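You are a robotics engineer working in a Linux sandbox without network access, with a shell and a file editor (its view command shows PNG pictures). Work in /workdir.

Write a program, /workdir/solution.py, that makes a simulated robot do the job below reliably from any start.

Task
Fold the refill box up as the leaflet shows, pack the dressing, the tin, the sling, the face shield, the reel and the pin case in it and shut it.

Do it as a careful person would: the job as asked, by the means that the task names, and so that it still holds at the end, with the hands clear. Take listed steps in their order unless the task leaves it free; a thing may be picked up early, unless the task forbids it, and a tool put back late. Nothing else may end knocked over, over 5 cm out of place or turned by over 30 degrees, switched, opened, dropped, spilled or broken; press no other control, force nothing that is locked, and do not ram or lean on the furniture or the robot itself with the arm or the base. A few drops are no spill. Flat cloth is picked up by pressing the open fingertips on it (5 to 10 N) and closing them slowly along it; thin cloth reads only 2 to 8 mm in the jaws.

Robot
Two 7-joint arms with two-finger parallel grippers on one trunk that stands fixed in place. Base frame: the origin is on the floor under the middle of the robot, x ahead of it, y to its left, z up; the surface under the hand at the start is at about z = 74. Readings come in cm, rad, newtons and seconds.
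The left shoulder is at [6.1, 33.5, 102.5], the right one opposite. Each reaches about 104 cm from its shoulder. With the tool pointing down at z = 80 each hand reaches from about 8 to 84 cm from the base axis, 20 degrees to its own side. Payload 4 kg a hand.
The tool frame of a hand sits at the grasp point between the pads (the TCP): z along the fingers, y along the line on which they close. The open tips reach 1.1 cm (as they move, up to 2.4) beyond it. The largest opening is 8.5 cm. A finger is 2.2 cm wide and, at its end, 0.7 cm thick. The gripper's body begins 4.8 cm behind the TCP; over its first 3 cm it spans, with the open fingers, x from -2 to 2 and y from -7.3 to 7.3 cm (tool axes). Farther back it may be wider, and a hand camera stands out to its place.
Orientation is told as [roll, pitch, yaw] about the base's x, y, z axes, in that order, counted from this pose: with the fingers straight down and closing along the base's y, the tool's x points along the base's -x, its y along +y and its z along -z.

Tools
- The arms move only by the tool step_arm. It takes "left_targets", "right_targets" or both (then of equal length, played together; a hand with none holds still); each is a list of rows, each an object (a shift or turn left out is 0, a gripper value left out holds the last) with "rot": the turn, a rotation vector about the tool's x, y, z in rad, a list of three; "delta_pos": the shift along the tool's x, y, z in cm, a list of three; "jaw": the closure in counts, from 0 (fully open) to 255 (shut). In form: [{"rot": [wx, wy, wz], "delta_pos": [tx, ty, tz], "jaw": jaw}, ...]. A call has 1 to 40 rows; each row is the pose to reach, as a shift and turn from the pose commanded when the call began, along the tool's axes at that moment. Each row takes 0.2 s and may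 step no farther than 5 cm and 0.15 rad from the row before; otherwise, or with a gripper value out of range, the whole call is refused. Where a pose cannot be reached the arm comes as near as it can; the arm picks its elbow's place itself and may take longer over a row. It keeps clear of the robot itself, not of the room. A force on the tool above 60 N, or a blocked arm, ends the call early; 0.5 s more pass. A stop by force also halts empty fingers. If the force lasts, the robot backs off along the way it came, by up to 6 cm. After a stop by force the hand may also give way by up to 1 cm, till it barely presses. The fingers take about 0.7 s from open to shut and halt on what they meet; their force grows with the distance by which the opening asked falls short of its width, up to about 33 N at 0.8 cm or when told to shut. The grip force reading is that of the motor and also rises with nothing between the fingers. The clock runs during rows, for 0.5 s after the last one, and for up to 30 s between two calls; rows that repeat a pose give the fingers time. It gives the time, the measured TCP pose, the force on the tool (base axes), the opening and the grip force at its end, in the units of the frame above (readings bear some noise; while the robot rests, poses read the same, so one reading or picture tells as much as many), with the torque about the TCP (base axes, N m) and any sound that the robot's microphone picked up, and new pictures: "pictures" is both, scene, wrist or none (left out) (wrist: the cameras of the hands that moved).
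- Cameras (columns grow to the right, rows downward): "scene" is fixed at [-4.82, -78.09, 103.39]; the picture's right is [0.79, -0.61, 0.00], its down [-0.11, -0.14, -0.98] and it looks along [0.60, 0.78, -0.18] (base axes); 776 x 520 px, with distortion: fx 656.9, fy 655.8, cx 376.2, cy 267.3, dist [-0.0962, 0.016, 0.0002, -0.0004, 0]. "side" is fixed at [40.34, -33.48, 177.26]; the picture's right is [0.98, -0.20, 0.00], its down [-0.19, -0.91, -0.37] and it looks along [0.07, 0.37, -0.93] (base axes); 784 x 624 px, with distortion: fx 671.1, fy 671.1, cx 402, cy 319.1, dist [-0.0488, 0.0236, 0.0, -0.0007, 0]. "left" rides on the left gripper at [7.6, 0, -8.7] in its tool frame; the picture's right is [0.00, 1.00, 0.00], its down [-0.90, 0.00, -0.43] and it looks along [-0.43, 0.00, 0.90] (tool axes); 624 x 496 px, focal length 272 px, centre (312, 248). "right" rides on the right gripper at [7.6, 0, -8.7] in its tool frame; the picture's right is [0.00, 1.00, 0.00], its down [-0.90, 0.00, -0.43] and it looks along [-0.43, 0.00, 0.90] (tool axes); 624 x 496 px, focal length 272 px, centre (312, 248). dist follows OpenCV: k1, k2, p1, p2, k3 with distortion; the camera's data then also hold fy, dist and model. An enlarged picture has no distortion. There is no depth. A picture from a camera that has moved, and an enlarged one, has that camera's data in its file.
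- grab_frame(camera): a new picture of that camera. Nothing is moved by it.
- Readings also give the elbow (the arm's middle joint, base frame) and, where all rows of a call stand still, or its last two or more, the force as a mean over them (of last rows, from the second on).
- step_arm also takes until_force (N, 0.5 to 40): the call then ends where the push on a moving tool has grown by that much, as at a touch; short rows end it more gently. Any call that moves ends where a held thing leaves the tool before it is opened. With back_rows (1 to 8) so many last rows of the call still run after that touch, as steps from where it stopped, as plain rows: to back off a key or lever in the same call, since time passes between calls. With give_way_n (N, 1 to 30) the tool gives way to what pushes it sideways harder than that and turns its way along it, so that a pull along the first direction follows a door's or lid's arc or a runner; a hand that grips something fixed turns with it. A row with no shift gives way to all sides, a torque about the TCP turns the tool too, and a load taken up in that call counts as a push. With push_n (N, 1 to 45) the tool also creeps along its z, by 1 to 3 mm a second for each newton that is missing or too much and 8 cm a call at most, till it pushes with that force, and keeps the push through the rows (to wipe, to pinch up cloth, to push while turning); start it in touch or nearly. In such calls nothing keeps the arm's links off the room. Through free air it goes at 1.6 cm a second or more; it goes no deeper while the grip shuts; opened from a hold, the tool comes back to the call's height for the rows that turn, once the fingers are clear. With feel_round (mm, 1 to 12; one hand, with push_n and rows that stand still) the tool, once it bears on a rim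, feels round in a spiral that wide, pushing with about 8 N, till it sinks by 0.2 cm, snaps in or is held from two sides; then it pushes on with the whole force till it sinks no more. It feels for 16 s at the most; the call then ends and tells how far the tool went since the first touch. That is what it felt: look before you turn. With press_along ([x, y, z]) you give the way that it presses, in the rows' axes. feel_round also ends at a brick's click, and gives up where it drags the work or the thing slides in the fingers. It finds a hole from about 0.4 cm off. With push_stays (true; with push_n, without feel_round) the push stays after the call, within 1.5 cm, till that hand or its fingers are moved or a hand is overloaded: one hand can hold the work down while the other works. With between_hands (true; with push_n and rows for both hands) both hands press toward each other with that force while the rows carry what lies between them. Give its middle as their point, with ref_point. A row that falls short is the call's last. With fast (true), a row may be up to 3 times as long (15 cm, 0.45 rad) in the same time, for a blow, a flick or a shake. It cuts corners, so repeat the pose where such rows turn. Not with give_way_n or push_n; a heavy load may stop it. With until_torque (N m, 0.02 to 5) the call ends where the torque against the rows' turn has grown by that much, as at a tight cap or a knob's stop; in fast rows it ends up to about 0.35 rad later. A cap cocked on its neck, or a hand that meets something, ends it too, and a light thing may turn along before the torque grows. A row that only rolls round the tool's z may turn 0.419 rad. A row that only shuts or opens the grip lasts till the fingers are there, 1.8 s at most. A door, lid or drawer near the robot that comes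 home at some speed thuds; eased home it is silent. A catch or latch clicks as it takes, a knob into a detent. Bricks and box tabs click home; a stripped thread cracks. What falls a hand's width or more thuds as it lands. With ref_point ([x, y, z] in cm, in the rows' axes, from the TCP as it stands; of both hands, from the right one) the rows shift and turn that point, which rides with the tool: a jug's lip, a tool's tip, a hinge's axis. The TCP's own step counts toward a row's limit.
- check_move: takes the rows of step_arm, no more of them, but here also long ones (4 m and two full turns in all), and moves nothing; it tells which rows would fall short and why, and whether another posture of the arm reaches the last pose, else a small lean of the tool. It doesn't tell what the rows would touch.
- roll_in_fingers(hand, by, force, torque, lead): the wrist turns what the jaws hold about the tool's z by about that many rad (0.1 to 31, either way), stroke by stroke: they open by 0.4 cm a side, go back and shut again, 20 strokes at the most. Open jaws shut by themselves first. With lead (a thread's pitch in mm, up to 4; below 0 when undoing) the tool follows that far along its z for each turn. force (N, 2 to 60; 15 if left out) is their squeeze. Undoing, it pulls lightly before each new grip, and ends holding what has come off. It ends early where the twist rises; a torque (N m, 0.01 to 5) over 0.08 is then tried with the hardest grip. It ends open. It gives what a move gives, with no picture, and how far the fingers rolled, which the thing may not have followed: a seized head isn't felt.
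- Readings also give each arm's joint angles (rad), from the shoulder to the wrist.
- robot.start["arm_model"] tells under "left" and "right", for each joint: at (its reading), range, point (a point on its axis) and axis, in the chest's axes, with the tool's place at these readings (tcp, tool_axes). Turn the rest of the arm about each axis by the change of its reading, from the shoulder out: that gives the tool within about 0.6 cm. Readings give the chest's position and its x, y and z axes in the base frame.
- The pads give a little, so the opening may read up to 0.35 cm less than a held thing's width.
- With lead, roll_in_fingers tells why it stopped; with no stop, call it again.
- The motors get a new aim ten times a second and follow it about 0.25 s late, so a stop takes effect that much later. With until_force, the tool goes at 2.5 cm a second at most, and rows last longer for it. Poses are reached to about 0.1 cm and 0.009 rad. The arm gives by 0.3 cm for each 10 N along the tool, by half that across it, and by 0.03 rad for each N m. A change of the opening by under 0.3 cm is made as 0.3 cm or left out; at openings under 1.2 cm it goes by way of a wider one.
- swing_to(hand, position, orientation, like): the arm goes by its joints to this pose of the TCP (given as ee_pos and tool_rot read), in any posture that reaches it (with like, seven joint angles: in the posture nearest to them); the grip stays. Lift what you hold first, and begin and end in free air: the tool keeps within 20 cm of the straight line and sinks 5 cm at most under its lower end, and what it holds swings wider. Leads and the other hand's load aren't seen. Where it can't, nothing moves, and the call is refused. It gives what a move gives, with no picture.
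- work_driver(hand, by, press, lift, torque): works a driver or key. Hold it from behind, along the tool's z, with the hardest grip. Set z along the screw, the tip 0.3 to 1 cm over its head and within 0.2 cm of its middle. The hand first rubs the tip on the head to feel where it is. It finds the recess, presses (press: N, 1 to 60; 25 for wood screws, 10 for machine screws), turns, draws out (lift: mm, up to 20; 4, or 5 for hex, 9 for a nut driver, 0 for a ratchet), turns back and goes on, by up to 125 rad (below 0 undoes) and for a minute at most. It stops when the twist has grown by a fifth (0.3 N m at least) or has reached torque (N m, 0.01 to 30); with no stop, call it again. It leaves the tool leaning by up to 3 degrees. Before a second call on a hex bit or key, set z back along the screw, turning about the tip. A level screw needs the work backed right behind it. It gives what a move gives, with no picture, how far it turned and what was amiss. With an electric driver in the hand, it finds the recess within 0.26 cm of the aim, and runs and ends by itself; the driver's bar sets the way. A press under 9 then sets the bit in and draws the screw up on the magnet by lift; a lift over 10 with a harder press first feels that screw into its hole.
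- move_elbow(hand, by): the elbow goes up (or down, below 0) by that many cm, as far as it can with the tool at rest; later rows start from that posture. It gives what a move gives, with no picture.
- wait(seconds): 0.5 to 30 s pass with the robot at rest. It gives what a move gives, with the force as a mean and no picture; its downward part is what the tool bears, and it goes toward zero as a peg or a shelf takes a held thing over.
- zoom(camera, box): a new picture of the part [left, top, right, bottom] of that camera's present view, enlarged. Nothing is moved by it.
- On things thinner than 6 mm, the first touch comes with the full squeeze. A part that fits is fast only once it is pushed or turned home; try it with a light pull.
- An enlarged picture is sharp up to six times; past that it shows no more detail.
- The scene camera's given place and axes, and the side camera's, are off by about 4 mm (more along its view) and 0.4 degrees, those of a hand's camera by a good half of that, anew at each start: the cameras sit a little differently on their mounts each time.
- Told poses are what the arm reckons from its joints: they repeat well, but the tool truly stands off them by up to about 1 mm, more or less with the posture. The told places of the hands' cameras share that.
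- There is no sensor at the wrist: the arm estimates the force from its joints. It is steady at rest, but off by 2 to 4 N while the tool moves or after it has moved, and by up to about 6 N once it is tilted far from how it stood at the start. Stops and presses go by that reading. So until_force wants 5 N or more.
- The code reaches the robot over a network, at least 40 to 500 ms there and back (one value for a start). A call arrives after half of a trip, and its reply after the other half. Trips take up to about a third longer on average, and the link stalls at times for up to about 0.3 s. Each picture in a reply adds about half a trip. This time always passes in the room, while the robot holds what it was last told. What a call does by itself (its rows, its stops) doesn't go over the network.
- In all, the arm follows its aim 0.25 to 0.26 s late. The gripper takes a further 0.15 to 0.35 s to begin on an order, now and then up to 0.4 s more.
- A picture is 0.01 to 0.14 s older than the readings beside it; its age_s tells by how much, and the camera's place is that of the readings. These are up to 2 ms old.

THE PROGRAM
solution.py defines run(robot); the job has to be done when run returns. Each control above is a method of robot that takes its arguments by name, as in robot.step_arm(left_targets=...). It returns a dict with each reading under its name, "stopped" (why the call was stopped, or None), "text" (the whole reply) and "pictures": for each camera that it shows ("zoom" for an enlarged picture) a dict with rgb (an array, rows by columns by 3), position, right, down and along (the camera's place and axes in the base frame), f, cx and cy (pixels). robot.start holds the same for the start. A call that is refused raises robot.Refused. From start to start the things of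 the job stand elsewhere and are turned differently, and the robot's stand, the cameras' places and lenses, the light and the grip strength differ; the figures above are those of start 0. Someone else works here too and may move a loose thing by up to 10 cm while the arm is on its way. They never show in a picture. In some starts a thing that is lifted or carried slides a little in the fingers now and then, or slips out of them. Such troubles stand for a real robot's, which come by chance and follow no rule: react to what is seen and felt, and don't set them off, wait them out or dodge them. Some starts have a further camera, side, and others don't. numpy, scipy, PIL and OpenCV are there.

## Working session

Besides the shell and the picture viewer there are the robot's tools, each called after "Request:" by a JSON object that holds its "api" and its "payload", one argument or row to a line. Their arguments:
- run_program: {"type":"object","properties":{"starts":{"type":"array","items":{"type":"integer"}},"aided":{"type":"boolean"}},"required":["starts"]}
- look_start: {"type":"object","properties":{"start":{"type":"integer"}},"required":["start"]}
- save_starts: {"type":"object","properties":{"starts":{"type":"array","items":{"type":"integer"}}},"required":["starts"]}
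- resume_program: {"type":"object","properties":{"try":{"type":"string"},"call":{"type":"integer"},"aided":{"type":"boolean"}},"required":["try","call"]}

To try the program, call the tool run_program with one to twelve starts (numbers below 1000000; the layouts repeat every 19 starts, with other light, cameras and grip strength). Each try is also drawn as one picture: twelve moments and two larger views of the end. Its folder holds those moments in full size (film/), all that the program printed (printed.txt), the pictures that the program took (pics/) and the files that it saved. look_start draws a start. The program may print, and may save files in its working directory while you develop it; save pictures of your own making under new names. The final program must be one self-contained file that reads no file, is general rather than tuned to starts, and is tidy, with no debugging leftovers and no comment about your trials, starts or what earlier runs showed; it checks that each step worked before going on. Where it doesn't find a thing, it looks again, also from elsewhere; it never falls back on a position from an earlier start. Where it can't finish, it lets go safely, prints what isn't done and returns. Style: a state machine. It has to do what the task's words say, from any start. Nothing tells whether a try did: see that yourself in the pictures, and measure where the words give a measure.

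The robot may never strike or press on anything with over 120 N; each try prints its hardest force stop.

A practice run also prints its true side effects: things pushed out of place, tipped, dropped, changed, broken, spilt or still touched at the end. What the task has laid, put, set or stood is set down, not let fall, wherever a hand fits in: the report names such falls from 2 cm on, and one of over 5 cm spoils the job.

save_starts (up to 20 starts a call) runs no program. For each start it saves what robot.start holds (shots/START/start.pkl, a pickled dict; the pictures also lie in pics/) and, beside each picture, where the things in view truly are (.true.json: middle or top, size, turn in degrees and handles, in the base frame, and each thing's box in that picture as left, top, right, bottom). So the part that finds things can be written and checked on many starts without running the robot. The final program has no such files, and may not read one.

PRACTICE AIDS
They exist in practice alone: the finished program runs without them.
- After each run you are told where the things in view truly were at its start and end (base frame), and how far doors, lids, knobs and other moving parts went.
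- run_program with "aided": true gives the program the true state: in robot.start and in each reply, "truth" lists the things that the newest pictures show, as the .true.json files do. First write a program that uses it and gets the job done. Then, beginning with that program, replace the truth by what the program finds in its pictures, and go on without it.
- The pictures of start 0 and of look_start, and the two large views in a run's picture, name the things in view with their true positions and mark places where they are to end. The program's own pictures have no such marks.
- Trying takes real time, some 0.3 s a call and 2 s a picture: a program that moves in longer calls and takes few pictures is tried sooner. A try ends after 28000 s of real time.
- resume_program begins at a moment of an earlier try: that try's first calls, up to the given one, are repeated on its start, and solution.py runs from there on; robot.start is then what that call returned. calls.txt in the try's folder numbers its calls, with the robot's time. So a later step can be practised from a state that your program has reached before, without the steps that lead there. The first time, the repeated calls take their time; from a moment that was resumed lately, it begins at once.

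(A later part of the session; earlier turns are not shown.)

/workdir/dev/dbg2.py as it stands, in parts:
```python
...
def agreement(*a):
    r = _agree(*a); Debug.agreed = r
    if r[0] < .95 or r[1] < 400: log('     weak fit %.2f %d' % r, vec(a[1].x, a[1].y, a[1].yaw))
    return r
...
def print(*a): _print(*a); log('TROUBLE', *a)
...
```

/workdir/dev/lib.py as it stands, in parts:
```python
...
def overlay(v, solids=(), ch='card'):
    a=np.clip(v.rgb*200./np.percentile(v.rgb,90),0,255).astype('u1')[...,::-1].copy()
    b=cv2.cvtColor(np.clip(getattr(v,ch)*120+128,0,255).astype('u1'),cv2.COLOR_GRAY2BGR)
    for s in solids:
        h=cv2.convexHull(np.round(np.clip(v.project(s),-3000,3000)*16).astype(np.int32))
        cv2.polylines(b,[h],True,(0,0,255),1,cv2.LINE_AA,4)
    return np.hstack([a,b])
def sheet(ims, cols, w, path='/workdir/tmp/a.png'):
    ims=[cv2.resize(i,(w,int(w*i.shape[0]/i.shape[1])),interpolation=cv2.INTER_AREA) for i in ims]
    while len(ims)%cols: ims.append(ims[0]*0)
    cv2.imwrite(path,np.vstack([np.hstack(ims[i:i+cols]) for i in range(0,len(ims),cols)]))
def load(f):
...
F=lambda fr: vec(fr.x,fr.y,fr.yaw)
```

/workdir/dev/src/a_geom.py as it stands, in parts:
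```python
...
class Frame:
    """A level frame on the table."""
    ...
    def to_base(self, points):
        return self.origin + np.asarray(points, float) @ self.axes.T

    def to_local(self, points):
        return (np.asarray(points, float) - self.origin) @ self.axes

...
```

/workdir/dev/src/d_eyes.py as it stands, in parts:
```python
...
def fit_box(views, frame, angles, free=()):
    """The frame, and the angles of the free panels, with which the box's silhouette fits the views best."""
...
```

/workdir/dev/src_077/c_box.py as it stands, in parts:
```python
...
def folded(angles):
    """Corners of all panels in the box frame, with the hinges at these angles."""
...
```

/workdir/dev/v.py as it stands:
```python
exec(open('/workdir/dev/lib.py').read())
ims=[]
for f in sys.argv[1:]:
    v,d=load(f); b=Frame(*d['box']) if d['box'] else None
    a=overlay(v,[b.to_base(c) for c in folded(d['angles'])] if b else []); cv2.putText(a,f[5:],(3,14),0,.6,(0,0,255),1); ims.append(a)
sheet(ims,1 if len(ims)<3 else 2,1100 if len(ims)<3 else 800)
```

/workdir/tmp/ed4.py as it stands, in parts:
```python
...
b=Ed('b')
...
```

```bash
cd /workdir && sed -n 270,506p dev/src/e_job.py
```

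```text
    def crease(self, hand, name, hinge, out, length, preload, dwell, usual):
        """Fold a panel right over, so that it springs back to stand about upright."""
        def arc(a, radius=min(length - 0.9, 4)):
            return radius * cos(a), radius * sin(a) + 0.25, 5

        over = [arc(a) for a in np.linspace(112, 176, 6)] + [arc(176)] * dwell
        at = self.raise_panel(hand, hinge, out, length, preload, 92, over, width=5)
        hand.follow([at(*arc(a)) for a in (140, 105, 70)] + [at(*arc(70, 7)), at(4, 14)])
        self.expect(hand, name, usual, usual - 20)

    def raise_side(self, hand, end, y):
        """Push a side upright; the finger stays against it."""
        out = ENDS[end] * EX
        return self.raise_panel(hand, out * SIDE_HINGE + y * EY, out, 5, 13, 70, [(0.4, 4)] + [(-0.3, 4)] * 3)

    # ------------------------------------------------------------ the states

    def survey(self):
        """Find the box, and the room that the table leaves for it."""
        self.park(self.right)
        views = []
        for x, y, z in ((56, 20, 104), (34, 20, 108), (42, 36, 108), (46, 4, 108)):
            self.left.travel([Pose(vec(x, y, z), TOOL_DOWN, OPEN)], height=24, either_way=False)
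            self.left.straighten()
            views.append(self.picture(self.left))
            with contextlib.suppress(Trouble):
                if len(views) > 1:
                    self.locate(views)
                    break
        else:
            raise Trouble('the box is not found')
        self.table = Table(views, [self.box.to_base(corners) for corners in folded(self.angles)])
        for hand in (self.left, self.right):
            hand.walls[1:] = [(vec(1, 0, -0.35), self.table.leaflet - 0.35 * TABLE)]
        return 'place'

    def place(self):
        """Slide the blank to where the hands can get at all its panels."""
        goal = self.free_spot([(0, -18.9)], 16)
        reach = np.linalg.norm((goal.origin - self.right.arm.shoulder)[:2])
        self.move_box(goal, 1.8 if reach < 77 else 0.9, [((-12 * s, 21), (13 * s, -10)) for s in (1, -1)])
        return 'crease_ears'

    def crease_ears(self):
        for side, end in (('far', 'front'), ('far', 'back'), ('near', 'back'), ('near', 'front')):
            name = f'{side} {end} ear'
            if self.angles[name] < 68:
                hand = self.right if name == 'near front ear' else self.left
                self.hold(f'floor by {hand.other.side}')
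                hinge = vec(ENDS[side] * (13.8 if end == 'back' else 12.9), ENDS[end] * EAR_HINGE, 0)
                self.crease(hand, name, hinge, ENDS[end] * EY, 5.78, 8, 0, 88)
        return 'crease_inner_wall'

    def crease_inner_wall(self):
        """Bend the inner wall over. A push on its edge, toward the hinge, makes it bend at its own crease."""
        right = self.right

        def on_edge(angle, radius, width=4):
            point = vec(0, -13.17 - radius * cos(angle), 0.4 + radius * sin(angle))
            return self.box.place([tips_at(point, leaning(-EY, np.interp(angle, [50, 120], [42, 6])), EX, width)])[0]

        self.hold('floor by left')
        at = self.lift(right, vec(0, -12.9, 0), -EY, 5.05, 12, 70, sink=0.011)
        right.follow([at(4, 4.4), at(6.5, 3.5), at(6, 12)])
        self.angles['wall top'] = 8
        self.expect(right, 'inner wall', 25, 0)
        arc = [on_edge(angle, 4.27) for angle in np.linspace(30, 145, 12)]
        right.travel([on_edge(30, 7), *arc], height=7)
        right.follow([on_edge(27, 5.6), *arc, on_edge(160, 3.6)] + [on_edge(180, 3.6)] * 6, step=0.5, angle=0.08)
        right.follow([on_edge(angle, 3.4) for angle in (150, 120)], step=1.5)
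        right.follow([right.pose.shifted(self.box.axes @ vec(0, y, z)) for y, z in ((-2.5, 0.5), (-4.5, 1), (-4.5, 6))], step=2)
        right.travel([self.finger(vec(-2.5, -WALL_HINGE, 0), -EY, 6, 12)])
        self.expect(right, 'inner wall', 84, 70)
        return 'draw_nearer'

    def draw_nearer(self):
        """The blank is shorter now; if it lies far from the right arm, use the room that this has made."""
        goal = self.free_spot([(-12, -15), (-2, -15)], 24)
        if goal.y < self.box.y - 2.5:
            self.move_box(goal, 1.8)
        return 'raise_front_wall'

    def raise_front_wall(self):
        """Leave the front wall standing aslant, so that a finger can get under it."""
        self.hold('floor by left')
        at = self.lift(self.right, vec(-2.5, -WALL_HINGE, 0), -EY, 5.2, 12, 68)
        self.right.follow([at(6.5, 4), at(7, 9), at(5, 14)])
        self.expect(self.right, 'front wall', 35, 20)
        return 'raise_near_side'

    def raise_near_side(self):
        self.hold('floor by left')
        at = self.raise_side(self.right, 'near', -1)
        self.right.follow([at(4.6, 3.6), at(4.6, 9), at(4, 14)])
        self.expect(self.right, 'near side', 46, 30)
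        return 'stand_walls'

    def corner(self, x, y, z, way, lean, width):
        """The pose with a corner of one fingertip at this point of the box; that finger lies the given way from the other."""
        out = heading(-way)
        return self.box.place([finger_at(vec(x, y, z) - 1.1 * np.cross(UP, out), leaning(out, lean), out, width)])[0]

    def stand_walls(self):
        """The left hand stands astride the far side; one finger of the right stands the near side and the front wall up."""
        left, right, corner = self.left, self.right, self.corner
        if min(self.angles[name] for name in WALLS[:3]) > 78:            # only the tabs can keep them up so
            self.angles.update(ERECT)
            return 'bring_box'
        self.hold('near floor by right')
        self.raise_side(left, 'far', 4.5)
        astride, = self.box.place([finger_at(vec(11.15, 5.2, 1.6), -UP, heading(35), OPEN)])
        left.follow([astride], step=0.7, angle=0.08)
        self.touch(left, CARD)
        left.bear(40)
        self.let_go()
        self.held = 'astride', left, self.box.to_local(left.measured().tips())
        self.angles['far side'] = 85
        right.travel([corner(-9, -13.3, 13, 60, 9, OPEN), corner(-11, -13.3, 1, 60, 9, OPEN), corner(-5, -7.5, 0.7, 90, 0, 0)])
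        self.look(right, 'front wall')
        under = [corner(x, -13.3, z, 60, 9, OPEN) for x, z in ((-11, 1), (-10, 1), (-8.6, 1.8), (-7.2, 2.1), (-6.2, 2.1), (-6.2, 1.2))]
        up = [corner(x, y, z, 60, lean, width) for x, y, z, lean, width in (
            (-6.3, -12.2, 1.7, 9, OPEN), (-6.3, -10.9, 3, 5, OPEN), (-7.1, -9.4, 3.6, 2, 6.8), (-8.3, -7.0, 3.7, 0, 4.2))]
        square = [corner(-8.2, -7.0, 3.9, 60, 22, 7.5), corner(-7, -7.1, 3.8, 90, 38, 5.5)]
        right.travel(under + up + square)
        right.follow(under[1:], step=1)
        for pose in up + square:
            right.follow(blend(right.pose, pose, 7) + [pose])
        return 'roll_inner_wall'

    def roll_inner_wall(self):
        """The upper finger rolls the inner wall over the ears, until the jaws hold all three layers flat together."""
        right = self.right
        self.left.heard = right.heard = ''
        for z, lean, width in ((3.7, 40, 4.8), (3.2, 25, 4.2), (2.5, 15, 3.6), (1.4, 4, 3), (0.7, 0, 2.6), (0.7, 0, 0)):
            pose = self.corner(-7, -7.3, z, 90, lean, width)
            right.follow(blend(right.pose, pose, 5) + [pose])
        for _ in range(4):
            if right.opening < 1.15:
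                break
            for z, lean in ((1.5, 12), (0.8, 0)):
                right.follow([self.corner(-7, -7.5, z, 90, lean, 0)] * 2, angle=0.05)
        if not 0.6 < right.opening < 1.6:
            raise Trouble('the inner wall has not rolled in')
        return 'press_tabs'

    def press_tabs(self):
        """Press the wall's top down and inward, which sends the tabs into their slots."""
        left, right = self.left, self.right
        self.let_go()
        left.shift(vec(0.5, 0, 6))
        over, = self.box.place([tips_at(vec(6, -7.5, 6.5), leaning(EX, 20), EX, 0)])
        left.travel([over.shifted(2 * UP), over], height=10)
        left.follow([over])
        self.touch(left, 5.5)
        left.shift(-0.4 * UP)
        left.bear(44, self.box.axes @ unit(vec(0, 0.6, -1)))
        shut = right.pose
        for pull in (0.6, 1, 0.2):
            right.follow([shut.shifted(-pull * self.box.axes[:, 1]).opened(1.3)] * 12)
            if 'click' in left.heard + right.heard:
                break
            right.follow([shut] * 6)
        right.wait(2)
        right.follow([shut.opened(1.5)] * 3)
        left.release()
        left.shift(vec(0, 10, 5))
        right.follow([right.pose.opened(3)] * 3 + [right.pose.shifted(8 * UP).opened(3), right.pose.shifted(14 * UP).opened(OPEN)])
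        if 'click' not in left.heard + right.heard:
            raise Trouble('the tabs have not clicked')
        self.angles.update(ERECT)
        self.expect(right, 'front wall', ERECT['front wall'], 78)
        return 'bring_box'

    def bring_box(self):
        """Slide the box up to the tray."""
        self.move_box(self.free_spot([(-9, -10), (9, -10)], 12), 2.5)
        return 'crease_wings'

    def crease_wings(self):
        for side in ('far', 'near'):
            if self.angles[f'{side} wing'] < 74:
                self.hold('lid by right')
                self.crease(self.left, f'{side} wing', vec(ENDS[side] * WING_HINGE, 21.8, 0), ENDS[side] * EX, 4.1, 13, 8, 93.5)
        return 'crease_flap'

    def crease_flap(self):
        """Fold the flap only so far that it will still spring against the inner wall and hold the lid shut."""
        if self.angles['flap'] < 35:
            self.hold('lid by right')
            at = self.raise_panel(self.left, FLAP_HINGE * EY, EY, FLAP, 13, 81, [(-0.5, 3)] * 9)
            self.left.follow([at(3.2, 2.5), at(3.2, 6), at(3, 14)])
            self.expect(self.left, 'flap', 51, 35)
        return 'raise_back_wall'

    def raise_back_wall(self):
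        """Take the lid by its flap and swing it up with the back wall."""
        left = self.left
        self.hold('front wall by right')

        def at(angle, lean, width):
            along = leaning(-EY, lean)
            return self.box.place([tips_at(on_lid(angle, 0, LID) - 1.5 * along, along, EY, width)])[0]

        def swing():
            return [at(angle, max(0, 0.68 * (angle - 20)), 0) for angle in (*range(10, 91, 10), 97)]

        left.travel([at(0, 0, OPEN).shifted(11 * UP), at(0, 0, 7), *swing()])
        self.look(left)
        left.follow([at(0, 0, 7).shifted(5 * UP), at(0, 0, 7)] + [at(0, 0, 0)] * 6, step=2)
        if not 0.05 < left.opening < 0.7:
            raise Trouble('the flap is not between the fingers')
        left.follow(swing() + swing()[-1:] * 8, step=2, carrying=True)
        left.follow([at(angle, 0.8 * (angle - 35), 0) for angle in (85, 70, 55)] + [at(55, 16, 5)] * 3, step=2)
        left.follow([at(55, 16, 5).shifted(6 * UP), at(55, 0, OPEN).shifted(10 * UP + 6 * self.box.axes[:, 1])])
        self.expect(left, 'back wall', 36.5, 20)
        self.let_go()
        return 'pick'

    # ------------------------------------------------------------ packing

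    def spot_things(self, view):
        """Note where the things in the view lie; tells which were seen."""
        seen = {name: frame for name, thing in THINGS.items() if (frame := find_thing(view, thing))}
        self.things.update(seen)
        return seen

    def lies_packed(self, name):
        """Whether a thing lies on the box's floor, clear of where the wings and the flap will go."""
        frame = self.things[name]
        frame = Frame(frame.x, frame.y, self.box.yaw) if THINGS[name].round else frame
        x, y, _ = self.box.to_local(frame.to_base(block(THINGS[name].size))).T
        return np.abs(x).max() < 10 and y.min() > -5.9 and y.max() < 6.6

    def search(self, name):
        """Look for a thing from one place after another."""
        tray, box = self.table.tray, self.box.origin
```

```bash
cd /workdir && ls runs/083_start234/v*.pkl | tail -32 | tr '\n' ' '; python3 dev/v.py runs/083_start234/v396.pkl
```

```text
runs/083_start234/v349.pkl runs/083_start234/v357.pkl runs/083_start234/v363.pkl runs/083_start234/v366.pkl runs/083_start234/v368.pkl runs/083_start234/v370.pkl runs/083_start234/v373.pkl runs/083_start234/v396.pkl runs/083_start234/v399.pkl runs/083_start234/v401.pkl runs/083_start234/v403.pkl runs/083_start234/v405.pkl runs/083_start234/v407.pkl runs/083_start234/v409.pkl runs/083_start234/v411.pkl runs/083_start234/v413.pkl runs/083_start234/v415.pkl runs/083_start234/v417.pkl runs/083_start234/v419.pkl runs/083_start234/v421.pkl runs/083_start234/v423.pkl runs/083_start234/v425.pkl runs/083_start234/v427.pkl runs/083_start234/v429.pkl runs/083_start234/v431.pkl runs/083_start234/v433.pkl runs/083_start234/v435.pkl runs/083_start234/v437.pkl runs/083_start234/v439.pkl runs/083_start234/v441.pkl runs/083_start234/v443.pkl runs/083_start234/v445.pkl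 
```

View /workdir/tmp/a.png

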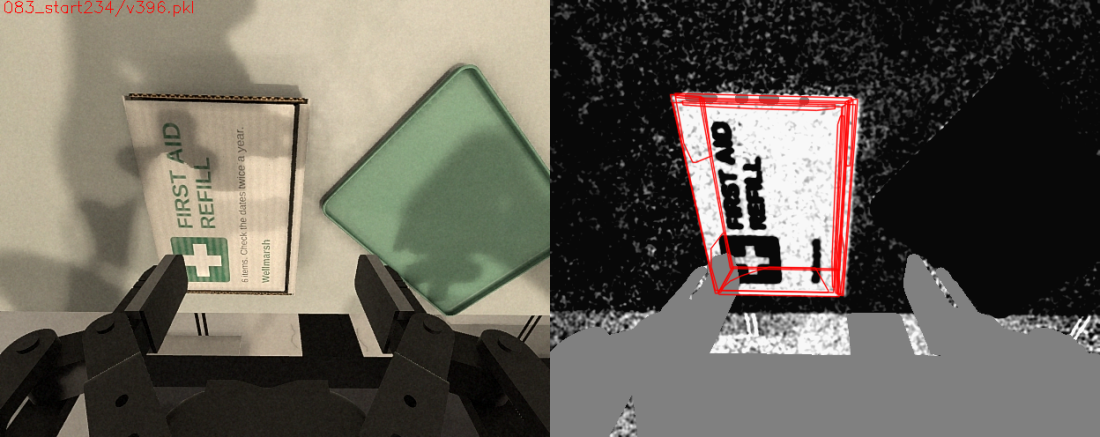

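```bash
cd /workdir && cat > tmp/t1.py <<'EOF'
exec(open('/workdir/dev/lib.py').read())
v,d=load('runs/083_start234/v396.pkl'); b=Frame(*d['box']); A=d['angles']
print(F(b), v.position, b.to_local(v.position), {k:A[k] for k in ('back wall','lid','flap')})
fr,an=fit_box([v],b,A,('back wall','lid'))
print(F(fr),an['back wall'],an['lid'],agreement([v],fr,an))
f2,a2=fit_box([v],b,A)
print(F(f2),agreement([v],f2,a2))
sheet([overlay(v,[fr.to_base(c) for c in folded(an)])],1,1100)
EOF
python3 tmp/t1.py; cat dev/src/c_box.py
```

```text
[54.67 21.82 -1.06] [ 64.93  16.51 101.54] [10.35 -5.13 27.54] {'back wall': 90, 'lid': 90, 'flap': 90}
[54.77 21.55 -1.  ] 88.5 39.5 (np.float64(0.9369312465687875), np.float64(596.2520425037393))
[54.77 21.62 -1.  ] (np.float64(0.9999261795245635), np.float64(595.6169940049894))


# ---------------------------------------------------------------- the box and its contents
# Box frame: origin under the middle of the floor, y toward the lid; the near side is that of negative x.

CARD = 0.3
SIDE_HINGE, EAR_HINGE, WALL_HINGE, WALL = 10.66, 7.33, 7.66, 4.9
WING_HINGE, LID, FLAP = 10.2, 14.29, 4.1
FLAP_HINGE = WALL_HINGE + WALL + LID
ENDS = {'near': -1, 'far': 1, 'front': -1, 'back': 1}


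def strip(inner, outer):
    """Outline of a panel across the middle of the blank, from (half width, y) at both its ends."""
    return [inner, outer, (-outer[0], outer[1]), (-inner[0], inner[1])]


def panel_table():
    """For each panel: the one it hangs on, the way out from its hinge, and its flat outline, which begins on the hinge."""
    panels = {'floor': (None, EY, strip((10.66, -7.66), (10.66, 7.66))),
              'front wall': ('floor', -EY, strip((10.8, -7.66), (10.8, -12.56))),
              'wall top': ('front wall', -EY, strip((10.4, -12.56), (10.4, -13.22))),
              'inner wall': ('wall top', -EY, strip((10.4, -13.22), (10.15, -18.05))),
              'back wall': ('floor', EY, strip((10.8, 7.66), (10.8, 12.56))),
              'lid': ('back wall', EY, strip((10.2, 12.56), (10.2, 26.85))),
              'flap': ('lid', EY, strip((9.5, 26.85), (8.5, 30.95)))}
    side = [(10.66, -7.33), (15.65, -7.33), (15.65, 7.33), (10.66, 7.33)]
    ear = [(10.9, 7.33), (15.45, 7.33), (15.45, 11.2), (14.5, 13.1), (10.9, 13.1)]
    wing = [(10.2, 13.3), (11.5, 13.9), (12.5, 15), (13.5, 16.7), (14.3, 18.2), (14.3, 24.5), (10.2, 26.2)]
    for name in ('near', 'far'):
        sx = ENDS[name]
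        panels[f'{name} side'] = ('floor', sx * EX, vec(sx, 1) * side)
        panels[f'{name} wing'] = ('lid', sx * EX, vec(sx, 1) * wing)
        for end in ('front', 'back'):
            panels[f'{name} {end} ear'] = (f'{name} side', ENDS[end] * EY, vec(sx, ENDS[end]) * ear)
    return {name: (parent, out, np.array([(x, y, z) for z in (0, CARD) for x, y in outline]))
            for name, (parent, out, outline) in panels.items()}


PANELS = panel_table()


def folded(angles):
    """Corners of all panels in the box frame, with the hinges at these angles."""
    motions, corners = {None: (np.eye(3), np.zeros(3))}, []
    for name, (parent, out, outline) in PANELS.items():
        R, t = motions[parent]
        if angles.get(name):
            hinge, bend = outline[0] + UP * CARD / 2, turn(np.cross(out, UP) * np.radians(angles[name]))
            R, t = R @ bend, t + R @ (hinge - bend @ hinge)
        motions[name] = R, t
        corners.append(outline @ R.T + t)
    return corners


def on_lid(wall, lid, radius, outward=0):
    """The point on the lid's middle line at a distance from its hinge, with the back wall and the lid at these angles."""
    hinge = vec(0, WALL_HINGE + WALL * cos(wall), CARD / 2 + WALL * sin(wall))
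    return hinge + radius * vec(0, cos(wall + lid), sin(wall + lid)) + outward * vec(0, sin(wall + lid), -cos(wall + lid))


def rim(corners):
    """Points along the edges of a polygon."""
    return np.linspace(corners, np.roll(corners, 1, 0), 5).reshape(-1, 3)


def footprint(angles):
    return np.vstack([rim(corners[:len(corners) // 2]) for corners in folded(angles)])


# The hue is in degrees, the place in the box frame.
Thing = collections.namedtuple('Thing', 'size hue place round', defaults=(None, None, False))
THINGS = {'dressing': Thing(vec(6.6, 4.4, 1.8), 186, vec(-6.0, -2.5, 0)),
          'tin': Thing(vec(5.8, 4.0, 1.8), 1, vec(1.2, -2.8, 0)),
          'sling': Thing(vec(5.6, 3.8, 2.0), 43, vec(6.1, 3.4, 0)),
          'face shield': Thing(vec(5.0, 4.6, 1.9), 22, vec(-0.3, 3.3, 0)),
          'reel': Thing(vec(4.2, 4.2, 1.7), None, vec(7.2, -2.6, 0), True),
          'pin case': Thing(vec(5.0, 3.4, 1.7), 222, vec(-6.5, 3.6, 0))}
INSIDE = Thing(vec(20.2, 13.8, WALL))


def block(size):
    """Corners of a block that lies on the tray or on the box's floor, around the origin of its frame."""
    return np.array(list(itertools.product((-0.5, 0.5), (-0.5, 0.5), (0, 1)))) * size + CARD * UP


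def outside(points, frame, thing):
    """How far the points lie outside a thing's outline, seen from above; below 0 inside it."""
    radius = thing.size[0] / 2 * thing.round
    over = np.abs(frame.to_local(points)[..., :2]) - thing.size[:2] / 2 + radius
    return np.linalg.norm(np.maximum(over, 0), axis=-1) + np.minimum(over.max(-1), 0) - radius


def fingers_beside(width):
    """Points on the backs of two fingertips that hold a thing of this width, in its frame."""
    return np.array([(x, s * (width / 2 + 0.8), 0) for x in np.linspace(-1.1, 1.1, 5) for s in (-1, 1)])
```

View /workdir/tmp/a.png

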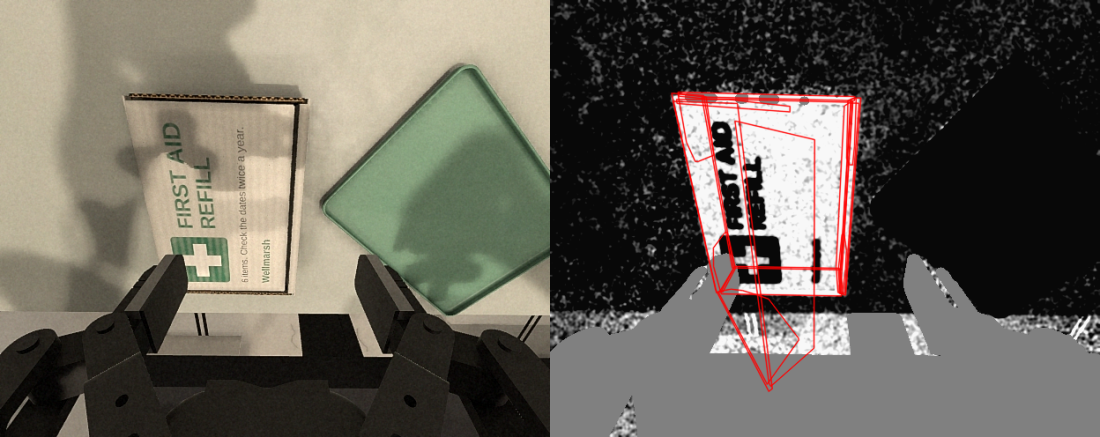

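```bash
cd /workdir && cat dev/l.sh; ls runs/083_start215/v*.pkl | sed 's/.*\///' | tr '\n' ' '; echo; dev/l.sh runs/083_start215 84 112 | cut -c1-260
```

```text
#!/bin/bash
# l.sh <run dir> <from> <to> : log without the static angles
awk -F'[][]' -v a=$2 -v b=$3 '!/^\[/ {if(on) print; next} {on=($2>=a && $2<=b); if(on) print}' $1/log.txt | sed -E "s/ (${4:-LBE|RBE|LFE|RFE|LS|RS|FW|IW|WT|LLW|RLW})=[0-9]+//g; s/ +/ /g; s/\[ /[/g; s/ \]/]/g" | cut -c1-150
v003.pkl v006.pkl v009.pkl v010.pkl v017.pkl v018.pkl v021.pkl v022.pkl v029.pkl v030.pkl v033.pkl v038.pkl v047.pkl v049.pkl v058.pkl v060.pkl v068.pkl v074.pkl v079.pkl v087.pkl v089.pkl v095.pkl v101.pkl v108.pkl v110.pkl v112.pkl v114.pkl v119.pkl v126.pkl v132.pkl v137.pkl v138.pkl v145.pkl v146.pkl v149.pkl v154.pkl v160.pkl v162.pkl v171.pkl v176.pkl v181.pkl v194.pkl v224.pkl v227.pkl v228.pkl v235.pkl v236.pkl v239.pkl v244.pkl v252.pkl v254.pkl v266.pkl v268.pkl v276.pkl v282.pkl v287.pkl v292.pkl v295.pkl v297.pkl v306.pkl v312.pkl v314.pkl v322.pkl v328.pkl v331.pkl v339.pkl v345.pkl v347.pkl v355.pkl v361.pkl v364.pkl v372.pkl v378.pkl v381.pkl v389.pkl v395.pkl v398.pkl v400.pkl v402.pkl v405.pkl v428.pkl 
[84] crease/raise_panel t=138 |r e=[-0.02 -0.09 -0.07] F=[0.5 1.8 2.7] w=8.49 g=0 z=0.07 box=53.3,32.7,0
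[85] crease/raise_panel t=142 |r e=[-0.03 -0.05 0.19] F=[-0.7 -0.6 3.9] w=5.05 g=1 z=0.76 box=53.3,32.7,0
[86] crease_ears/crease t=144 |r e=[0.03 -0.02 -0.04] F=[0.7 1.4 0.4] w=8.53 g=0 z=14.01 box=53.3,32.8,0
[87] LOOK [53.45 32.77 0.31] err [0.15 -0.03 0.31] 0.99 747 near front ear=89(88)
[87] STATE crease_inner_wall t=144 box=53.3,32.8,0
[88] travel/travel t=147 |r e=[0.01 -0.04 -0.14] F=[0.3 0.5 1.9] w=8.53 g=0 z=11.86 box=53.4,32.8,0
[89] LOOK [53.27 32.75 -0.06] err [-0.12 -0.05 -0.06] 0.99 829
[90] crease_inner_wall/lift t=150 |r e=[0.08 0.03 -0.13] F=[1.5 0.6 1.1] w=8.53 g=0 z=1.07 box=53.4,32.8,0
[91] feel/shift t=151 |r e=[0. 0. 0.] F=[3.1 0.4 2.6] w=8.53 g=0 z=0.01 box=53.4,32.8,0
[92] crease_inner_wall/lift t=152 |r e=[0.14 -0.86 0.05] F=[-1.4 -12.4 6.6] w=8.56 g=0 z=0.03 box=53.4,32.8,0
[93] crease_inner_wall/lift t=154 |r e=[0.27 -0.39 0.76] F=[1.7 -6.2 12.] w=8.56 g=0 z=4.84 box=53.5,33.0,0
[94] step/crease_inner_wall t=156 |r e=[0.01 -0.03 0.] F=[2.9 1.7 0.6] w=8.53 g=0 z=12.02 box=53.5,33.0,0
[95] LOOK [53.42 32.87 -0.06] err [-0.08 -0.13 -0.06] 0.99 849 inner wall=26(26)
[96] travel/travel t=160 |r e=[0.01 0. -0.01] F=[1.1 0.9 2.] w=4.03 g=0 z=3.16 box=53.5,33.0,0
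[97] step/crease_inner_wall t=169 |r e=[0.08 0.03 0.02] F=[1.4 0.8 1.9] w=3.97 g=0 z=0.30 box=53.5,33.0,0
[98] step/crease_inner_wall t=170 |r e=[-0.03 -0.04 -0.] F=[0.5 0.9 1.8] w=3.97 g=0 z=3.22 box=53.5,33.0,0
[99] step/crease_inner_wall t=172 |r e=[0.06 0. 0.03] F=[0.1 1.4 2.4] w=3.97 g=0 z=9.25 box=53.5,32.9,0
[100] travel/travel t=176 |r e=[0.01 0.02 -0.02] F=[1.2 0.8 1.2] w=8.49 g=0 z=11.95 box=53.5,32.9,0
[101] LOOK [53.4 33.05 0.19] err [-0.1 0.15 0.19] 1.00 915 inner wall=20(26)
TROUBLE crease_inner_wall: the inner wall stands at 20 degrees
[101] STATE recover t=176 box=53.5,32.9,0
[102] recover/clear_hands t=178 |r e=[-0.04 -0.01 0.01] F=[0.6 1.6 1.8] w=8.49 g=0 z=15.58 box=53.5,32.9,0
 (103 step_arm) stopped in row 2 (left hand): the held thing left the tool; the commanded pose is now the measured one
[104] clear_hands/release t=180 |l e=[0.07 0.02 0.01] F=[3.6 0.6 0.2] w=4.99 g=0 z=3.10 box=53.4,32.8,0
[105] recover/clear_hands t=183 |l e=[-0.05 -0.1 -0.04] F=[3.3 1.3 0.1] w=6.20 g=0 z=14.80 box=53.4,32.8,0
[106] travel/travel t=187 |r e=[0.01 -0.03 0.] F=[1.7 1.7 0.1] w=8.49 g=0 z=21.88 box=53.4,32.8,0
[107] travel/travel t=190 |l e=[0.07 -0.16 -0.04] F=[0.5 1.6 2.] w=8.49 g=0 z=23.82 box=53.4,32.8,0
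[109] travel/travel t=192 |l e=[-0.01 -0.12 0.07] F=[0.6 0.5 0.4] w=8.49 g=0 z=23.93 box=53.4,32.8,0
[111] travel/travel t=194 |l e=[0.04 -0.15 -0.02] F=[0.9 1.5 0.5] w=8.49 g=0 z=23.84 box=53.4,32.8,0
[112] LOOK [53.52 32.8 0.62] err [0.12 0. 0.62] 1.00 3255 front wall=-2(0) wall top=6(6) inner wall=22(26)
[112] STATE crease_inner_wall t=194 box=53.4,32.8,0
```

```bash
cd /workdir && cat dev/src/b_hand.py
```

```text
# ---------------------------------------------------------------- moving the hands

class Trouble(Exception):
    """A step did not come out as it should."""


class Hand:
    """One arm with its gripper. Keeps the commanded pose, from which rows are counted."""

    def __init__(self, robot, readings, side):
        self.robot, self.readings, self.side = robot, readings, side
        self.arm = Kinematics(readings, side)
        self.other = None
        self.pose = self.measured(OPEN)
        self.walls = [(EY, 66)]     # planes to keep off: (normal, offset)
        self.bearing = None         # the pose and the force reading with which a lasting push began
        self.heard = ''

    def measured(self, width=None):
        R = Rotation.from_euler('xyz', self.readings[self.side + '_tool_rot']).as_matrix() @ TOOL_DOWN
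        return Pose(np.array(self.readings[self.side + '_ee_pos']), R, self.pose.width if width is None else width)

    @property
    def joints(self):
        return np.array(self.readings[self.side + '_joint angles'])

    @property
    def opening(self):
        return self.readings[self.side + '_grip_width']

    @property
    def force(self):
        return np.array(self.readings[self.side + '_wrist_force'])

    @property
    def grips(self):
        return self.readings[self.side + '_grasp_force'] > 8

    def alike(self, pose):
        return pose if pose.R[:, 1] @ self.pose.R[:, 1] > 0 else pose.flipped()

    def row(self, pose):
        return {'delta_pos': (self.pose.R.T @ (pose.p - self.pose.p)).tolist(),
                'rot': rotvec(self.pose.R.T @ pose.R).tolist(),
                'jaw': jaw_counts(pose.width)}

    def note(self, reply):
        self.readings.update(reply)
        self.heard += ' '.join(re.findall(r'heard: (.*)', reply['text']))
        if reply['stopped']:                    # a stop makes both hands stay where they are
            self.other.pose = self.other.measured()

    def wait(self, seconds):
        self.note(self.robot.wait(seconds=seconds))

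    def follow(self, poses, step=4.9, angle=0.148, carrying=False, **options):
        """Pass through the poses, each with its fingers the way round that lies nearest."""
        while True:
            path = [self.pose]
            for pose in poses:
                pose = pose if pose.R[:, 1] @ path[-1].R[:, 1] > 0 else pose.flipped()
                path += between(path[-1], pose, step, angle)
            part, poses = path[1:41], path[41:]
            reply = self.robot.step_arm(**{self.side + '_targets': [self.row(q) for q in part]}, **options)
            self.note(reply)
            self.pose, stopped = part[-1], reply['stopped']
            here = self.measured()
            slack = 1.5 + 0.15 * np.linalg.norm(self.force)
            astray = max(np.linalg.norm(here.p - self.pose.p), 15 * np.linalg.norm(rotvec(here.R.T @ self.pose.R))) > slack
            if stopped and 'left the tool' in stopped and not carrying:
                row = re.search(r'row (\d+)', stopped)
                self.pose, poses = here, part[int(row[1]) - 1 if row else -1:] + poses
            elif stopped or 'push_n' in options:
                self.pose = here if astray or 'until_force' not in options else Pose(here.p, self.pose.R, here.width)
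                if stopped and 'until_force' not in options:
                    raise Trouble(f'the {self.side} hand was stopped: {stopped}')
                return reply
            elif astray:
                self.pose = here
                raise Trouble(f'the {self.side} hand fell short')
            elif 'out of reach' in reply['text']:
                self.pose = here
            if not poses:
                return reply

    def shift(self, by, **options):
        return self.follow([self.pose.shifted(by)], **options)

    def feel(self, by, force=5, **options):
        """Shift until something is touched; tells whether it was."""
        return bool(self.shift(by, until_force=force, **options)['stopped'])

    def bear(self, force, along=-UP):
        """Press on what the fingers touch, and keep pressing."""
        self.bearing = self.pose, self.force
        way = self.arm.give(self.joints, along, self.pose.tips())[0]
        way = unit(0.38 * way + 0.62 * along * (way @ along))
        self.follow([self.pose] * 6, push_n=float(force * way @ along), push_stays=True,
                    press_along=(self.pose.R.T @ way).tolist())

    def release(self, up=3):
        """End a lasting push without sliding: the arm's give is taken back before the fingers rise."""
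        if self.bearing:
            (rest, unloaded), self.bearing = self.bearing, None
            here = self.measured()
            give = self.arm.give(self.joints, self.force - unloaded + 5 * UP, rest.tips())[0]
            self.pose, relaxed = Pose(here.p - give, rest.R, here.width), Pose(here.p, rest.R, here.width)
            with contextlib.suppress(Trouble):
                self.follow([relaxed, relaxed.shifted(up * UP)])
            self.pose = self.measured()

    def straighten(self):
        """Swing the arm to its usual posture, with the elbow out, if it is far from it. The tool ends where it is."""
        if self.joints[1] > 0.1 and self.joints[2] < 0.2:
            return
        orientation = Rotation.from_matrix(self.pose.R @ TOOL_DOWN).as_euler('xyz')
        for roll in (2.4, 0, -2.4):
            like = self.arm.solve(self.pose, np.r_[USUAL_POSTURE, roll])
            if like is not None and like[2] < 0:
                with contextlib.suppress(self.robot.Refused):
                    self.readings.update(self.robot.swing_to(hand=self.side, position=self.pose.p.tolist(),
                                                             orientation=orientation.tolist(), like=like.tolist()))
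                    self.pose = self.measured()
                    return

    def reaches(self, poses):
        """Whether the arm can take all these poses, one way round or the other."""
        return any(all(self.arm.solve(pose, self.joints) is not None for pose in choice)
                   for choice in (poses, [pose.flipped() for pose in poses]))

    def balls(self):
        return self.arm.balls(self.measured(), self.joints)

    def room(self, poses):
        """Least distance from the other arm, and from the walls, along the poses; None where they are out of reach."""
        other, q, from_arm, from_walls = self.other.balls(), self.joints, np.inf, np.inf
        for pose in poses:
            q = self.arm.solve(pose, q)
            if q is None:
                return None
            centres, radii = self.arm.balls(pose, q)
            from_arm = min(from_arm, gap((centres, radii), other))
            from_walls = min(from_walls, *((offset - centres @ normal - radii).min() for normal, offset in self.walls))
        return from_arm, from_walls

    def flight(self, goal, height, long_way, detour):
        """Poses that rise to the height, cross over while turning and come down at the goal."""
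        a, level = self.pose, max(TABLE + height, min(self.pose.p[2], goal.p[2]))
        start, end = (vec(q.p[0], q.p[1], max(q.p[2], level)) for q in (a, goal))
        axis = np.cross(a.R[:, 2], goal.R[:, 2])
        tilt = axis / max(np.linalg.norm(axis), 1e-9) * np.arccos(np.clip(a.R[:, 2] @ goal.R[:, 2], -1, 1))
        roll = rotvec((turn(tilt) @ a.R).T @ goal.R)[2]
        roll -= 2 * np.pi * np.sign(roll) * long_way
        length = np.linalg.norm(end - start) + 2 * np.linalg.norm(detour)
        count = int(max(length / 4.8, np.hypot(roll, np.linalg.norm(tilt)) / 0.145)) + 1
        crossing = [Pose(start + (end - start) * t + detour * np.sin(np.pi * t),
                         turn(tilt * t) @ a.R @ turn(UP * roll * t), goal.width)
                    for t in np.arange(1, count + 1) / count]
        return [Pose(start, a.R, a.width)] + crossing + [goal]

    def travel(self, work, height=12, either_way=True, **options):
        """Go through free air to the first of these poses, turned so that all of them can be reached."""
        if np.linalg.norm(self.measured().p - self.pose.p) > 0.25:
            self.pose = self.measured()
        aside = EY if self.side == 'left' else -EY
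        best = None
        for detour, level in ((0 * UP, height), (10 * aside, height), (20 * aside + 5 * UP, height), (15 * aside + 8 * UP, 10)):
            for poses in (work, [q.flipped() for q in work])[:1 + either_way]:
                for long_way in (False, True):
                    path = self.flight(poses[0], level, long_way, detour)
                    room = self.room(path[1:-1:2] + poses)
                    if room and room[0] > -0.5:
                        merit = 25 * min(room[0], 2.5) + 15 * min(room[1], 1) - len(path)
                        if best is None or merit > best[0]:
                            best = merit, room[0], path
            if best and (best[1] > 1.5 or detour[2]):
                break
        if best is None:
            raise Trouble(f'no free way for the {self.side} hand')
        return self.follow(best[2], **options)


def move_together(paths):
    """Move one or both hands through paths of equal length whose poses lie close enough for single rows."""
    robot = next(iter(paths)).robot
    for first in range(0, len(next(iter(paths.values()))), 40):
        parts = {hand: [hand.alike(pose) for pose in path[first:first + 40]] for hand, path in paths.items()}
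        reply = robot.step_arm(**{hand.side + '_targets': [hand.row(q) for q in part] for hand, part in parts.items()})
        for hand, part in parts.items():
            hand.note(reply)
            hand.pose = hand.measured() if reply['stopped'] else part[-1]
        if reply['stopped']:
            raise Trouble(f'the hands were stopped: {reply["stopped"]}')


def jaw_counts(width):
    return int(round(np.clip(255 * (1 - width / OPEN), 0, 255)))
```

```bash
cd /workdir && dev/l.sh runs/083_start215 90 137 'LBE|RBE|LFE|RFE|LS|RS' | cut -c1-200 | grep -v recover; echo; dev/l.sh runs/083_start253 116 140 'LBE|RBE|LFE|RFE' | cut -c1-200
```

```text
[90] crease_inner_wall/lift t=150 |r e=[0.08 0.03 -0.13] F=[1.5 0.6 1.1] w=8.53 g=0 z=1.07 box=53.4,32.8,0
[91] feel/shift t=151 |r e=[0. 0. 0.] F=[3.1 0.4 2.6] w=8.53 g=0 z=0.01 box=53.4,32.8,0
[92] crease_inner_wall/lift t=152 |r e=[0.14 -0.86 0.05] F=[-1.4 -12.4 6.6] w=8.56 g=0 z=0.03 box=53.4,32.8,0
[93] crease_inner_wall/lift t=154 |r e=[0.27 -0.39 0.76] F=[1.7 -6.2 12.] w=8.56 g=0 z=4.84 IW=58 WT=18 box=53.5,33.0,0
[94] step/crease_inner_wall t=156 |r e=[0.01 -0.03 0.] F=[2.9 1.7 0.6] w=8.53 g=0 z=12.02 IW=26 WT=6 box=53.5,33.0,0
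[95] LOOK [53.42 32.87 -0.06] err [-0.08 -0.13 -0.06] 0.99 849 inner wall=26(26)
[96] travel/travel t=160 |r e=[0.01 0. -0.01] F=[1.1 0.9 2.] w=4.03 g=0 z=3.16 IW=26 WT=6 box=53.5,33.0,0
[97] step/crease_inner_wall t=169 |r e=[0.08 0.03 0.02] F=[1.4 0.8 1.9] w=3.97 g=0 z=0.30 IW=26 WT=6 box=53.5,33.0,0
[98] step/crease_inner_wall t=170 |r e=[-0.03 -0.04 -0.] F=[0.5 0.9 1.8] w=3.97 g=0 z=3.22 IW=26 WT=6 box=53.5,33.0,0
[99] step/crease_inner_wall t=172 |r e=[0.06 0. 0.03] F=[0.1 1.4 2.4] w=3.97 g=0 z=9.25 IW=26 WT=6 box=53.5,32.9,0
[100] travel/travel t=176 |r e=[0.01 0.02 -0.02] F=[1.2 0.8 1.2] w=8.49 g=0 z=11.95 IW=26 WT=6 box=53.5,32.9,0
[101] LOOK [53.4 33.05 0.19] err [-0.1 0.15 0.19] 1.00 915 inner wall=20(26)
TROUBLE crease_inner_wall: the inner wall stands at 20 degrees
 (103 step_arm) stopped in row 2 (left hand): the held thing left the tool; the commanded pose is now the measured one
[104] clear_hands/release t=180 |l e=[0.07 0.02 0.01] F=[3.6 0.6 0.2] w=4.99 g=0 z=3.10 IW=26 box=53.4,32.8,0
[106] travel/travel t=187 |r e=[0.01 -0.03 0.] F=[1.7 1.7 0.1] w=8.49 g=0 z=21.88 box=53.4,32.8,0
[107] travel/travel t=190 |l e=[0.07 -0.16 -0.04] F=[0.5 1.6 2.] w=8.49 g=0 z=23.82 IW=26 WT=6 box=53.4,32.8,0
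[109] travel/travel t=192 |l e=[-0.01 -0.12 0.07] F=[0.6 0.5 0.4] w=8.49 g=0 z=23.93 IW=26 WT=6 box=53.4,32.8,0
[111] travel/travel t=194 |l e=[0.04 -0.15 -0.02] F=[0.9 1.5 0.5] w=8.49 g=0 z=23.84 IW=26 WT=6 box=53.4,32.8,0
[112] LOOK [53.52 32.8 0.62] err [0.12 0. 0.62] 1.00 3255 front wall=-2(0) wall top=6(6) inner wall=22(26)
[112] STATE crease_inner_wall t=194 IW=26 WT=6 box=53.4,32.8,0
[113] travel/travel t=202 |l e=[0.01 -0.04 -0.07] F=[3.3 0.9 1.6] w=8.49 g=0 z=10.91 box=53.4,32.8,0
[114] LOOK [53.35 32.88 0.5] err [-0.05 0.08 0.5] 1.00 1211
[115] crease_inner_wall/hold t=204 |l e=[-0.06 0.05 -0.06] F=[3.7 0.8 2.3] w=4.99 g=0 z=1.43 box=53.4,32.8,0
[116] feel/shift t=205 |l e=[0. 0. 0.] F=[3.7 1. 3.9] w=4.99 g=0 z=0.20 box=53.4,32.8,0
[117] hold/bear t=208 |l e=[0. 0. 0.] F=[0.8 -1.9 33.5] w=5.24 g=6 z=0.12 box=53.4,32.8,0
[118] travel/travel t=210 |r e=[-0.07 -0.04 -0.] F=[1. 1.3 0.] w=8.49 g=0 z=11.99 IW=26 WT=6 box=53.5,32.8,0
[119] LOOK [53.4 32.98 0.25] err [-0.1 0.18 0.25] 0.99 840
[120] crease_inner_wall/lift t=212 |r e=[-0.04 0.02 0.02] F=[1.7 1.2 2.5] w=8.49 g=0 z=1.20 IW=26 WT=6 box=53.5,32.8,0
[121] feel/shift t=214 |r e=[0. 0. 0.] F=[1.2 0.7 0.6] w=8.49 g=0 z=-0.00 IW=26 WT=6 box=53.5,32.9,0
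[122] crease_inner_wall/lift t=216 |r e=[0.03 -0.24 0.13] F=[2.7 -1.5 3.3] w=8.53 g=1 z=0.03 IW=26 WT=7 box=53.5,32.9,0
[123] crease_inner_wall/lift t=217 |r e=[0.24 -0.28 0.12] F=[3. -3.4 4.8] w=8.53 g=1 z=0.01 IW=35 WT=10 box=53.5,32.9,0
[124] crease_inner_wall/lift t=218 |r e=[0.16 -0.21 0.13] F=[2.9 -3.8 4.7] w=8.56 g=2 z=0.02 FW=1 IW=41 WT=12 box=53.5,32.9,0
[125] step/crease_inner_wall t=220 |r e=[-0.02 0.04 0.01] F=[0.5 -0.1 1.7] w=8.49 g=0 z=12.01 IW=26 WT=7 box=53.5,32.9,0
[126] LOOK [53.4 32.95 0.06] err [-0.1 0.05 0.06] 0.99 834 inner wall=26(26)
[127] travel/travel t=224 |r e=[0.04 0.01 0.02] F=[2.6 0.6 1.2] w=3.97 g=0 z=3.18 IW=26 WT=7 box=53.5,32.9,0
[128] step/crease_inner_wall t=232 |r e=[0.04 0.23 0.54] F=[1. 1.9 7.8] w=4.00 g=0 z=0.82 IW=154 WT=19 box=53.5,32.9,0
[129] step/crease_inner_wall t=234 |r e=[0.08 0.08 -0.03] F=[3.2 -0.1 1.1] w=3.97 g=0 z=3.19 FW=2 IW=124 WT=11 box=53.5,32.9,0
[130] step/crease_inner_wall t=237 |r e=[0.12 0.07 -0.07] F=[1.3 1.2 -0.3] w=3.97 g=0 z=9.15 IW=84 WT=7 box=53.5,32.9,0
[131] travel/travel t=240 |r e=[-0.01 0.04 -0.13] F=[1. 3.2 0.9] w=8.53 g=0 z=11.87 IW=84 WT=7 box=53.5,32.9,0
[132] LOOK [53.47 32.95 -0.06] err [-0.03 0.05 -0.06] 1.00 866 inner wall=84(84)
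[132] STATE draw_nearer t=240 IW=84 WT=7 box=53.5,32.9,0
 (133 step_arm) stopped in row 2 (left hand): the held thing left the tool; the commanded pose is now the measured one
[134] let_go/release t=243 |l e=[0. -0.01 0.05] F=[4.3 0.3 0.5] w=4.99 g=0 z=3.16 IW=84 WT=7 box=53.5,32.9,0
[135] travel/travel t=246 |l e=[0.08 0.04 -0.04] F=[0.4 0.7 0.4] w=8.53 g=0 z=12.54 IW=84 WT=7 box=53.5,32.9,0
[136] travel/travel t=249 |r e=[-0.01 0.06 0.07] F=[1.6 0.1 0.] w=8.53 g=0 z=12.39 IW=84 box=53.5,32.9,0

[116] travel/travel t=220 |r e=[-0.03 -0.06 -0.01] F=[-2. 0.1 2.] w=8.52 g=0 z=21.88 box=55.1,28.4,0
[117] travel/travel t=223 |l e=[-0.04 0.04 -0.03] F=[-0.1 1.6 -1.5] w=8.48 g=0 z=10.96 IW=84 box=55.1,28.4,0
[118] LOOK [55.15 28.25 -0.06] err [0.05 -0.15 -0.06] 1.00 1319
[119] raise_front_wall/hold t=225 |l e=[-0.06 -0.03 -0.03] F=[1.7 2.6 -2.4] w=5.00 g=0 z=1.47 box=55.1,28.4,0
[120] feel/shift t=227 |l e=[0. 0. 0.] F=[2.1 2.5 -1.4] w=5.00 g=0 z=0.29 box=55.1,28.4,0
[121] hold/bear t=229 |l e=[0. 0. 0.] F=[-2.8 0.7 35.3] w=5.24 g=8 z=0.21 box=55.1,28.4,0
[122] travel/travel t=232 |r e=[-0.02 -0.04 -0.01] F=[-1.4 0.4 0.2] w=8.52 g=0 z=12.01 IW=84 WT=7 box=55.2,28.4,0
[123] LOOK [55.23 28.25 -0.31] err [0.03 -0.15 -0.31] 0.99 886
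[124] raise_front_wall/lift t=234 |r e=[0.03 -0.14 -0.03] F=[0. -1.2 0.1] w=8.52 g=0 z=1.17 IW=84 WT=7 box=55.2,28.4,0
[125] feel/shift t=236 |r e=[0. 0. 0.] F=[-2. -2.1 2.2] w=8.52 g=0 z=0.01 IW=84 WT=7 box=55.2,28.4,0
[126] raise_front_wall/lift t=238 |r e=[0.2 -1.03 0.01] F=[-4. -14.5 5.4] w=8.56 g=1 z=-0.01 IW=86 WT=7 box=55.3,28.7,0
[127] raise_front_wall/lift t=240 |r e=[0.16 -0.3 0.38] F=[-0.3 -1.9 2.4] w=8.52 g=0 z=4.93 FW=72 IW=85 WT=9 box=55.3,28.7,0
[128] step/raise_front_wall t=242 |r e=[-0.06 -0. -0.05] F=[-0.3 -0.7 -0.4] w=8.52 g=0 z=13.97 FW=33 IW=85 WT=7 box=55.3,28.7,0
[129] LOOK [55.4 28.6 -0.75] err [0.1 -0.1 -0.75] 1.00 804 front wall=35(33)
[129] STATE raise_near_side t=242 FW=33 IW=85 WT=7 box=55.3,28.7,0
TROUBLE raise_near_side: no free way for the right hand
[129] STATE recover t=242 FW=33 IW=85 WT=7 box=55.3,28.7,0
 (130 step_arm) stopped in row 2 (left hand): the held thing left the tool; the commanded pose is now the measured one
[131] clear_hands/release t=246 |l e=[0.03 -0.06 0.08] F=[2. 1.9 -2.4] w=4.96 g=0 z=3.23 FW=33 IW=85 WT=7 box=55.3,28.6,0
[132] recover/clear_hands t=249 |l e=[-0.03 0.08 -0.06] F=[0.7 2.3 -3.4] w=6.16 g=0 z=14.77 FW=33 IW=85 WT=7 box=55.3,28.6,0
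[133] travel/travel t=251 |r e=[-0.04 -0.04 0.05] F=[-0.1 -0.6 0.6] w=8.52 g=0 z=21.94 FW=33 IW=85 box=55.3,28.6,0
[134] travel/travel t=255 |l e=[0.04 0.02 -0.09] F=[1.3 1.6 -2.2] w=8.52 g=0 z=23.80 FW=33 IW=85 WT=7 box=55.3,28.6,0
[136] travel/travel t=257 |l e=[0.03 0.05 -0.05] F=[0.8 0.1 -1.3] w=8.52 g=0 z=23.85 IW=85 WT=7 box=55.3,28.6,0
[138] travel/travel t=260 |l e=[-0.01 -0.03 -0.05] F=[1.4 1.2 -2.2] w=8.52 g=0 z=23.84 FW=33 IW=85 WT=7 box=55.3,28.6,0
[139] LOOK [55.28 28.57 -0.25] err [-0.02 -0.03 -0.25] 1.00 3240 near side=0(0)
[139] STATE raise_near_side t=260 FW=33 IW=85 WT=7 box=55.3,28.6,0
[140] travel/travel t=263 |r e=[-0.03 -0.01 0.09] F=[-1.7 1.2 1.1] w=8.52 g=0 z=21.98 FW=33 IW=85 WT=7 box=55.3,28.6,0
```

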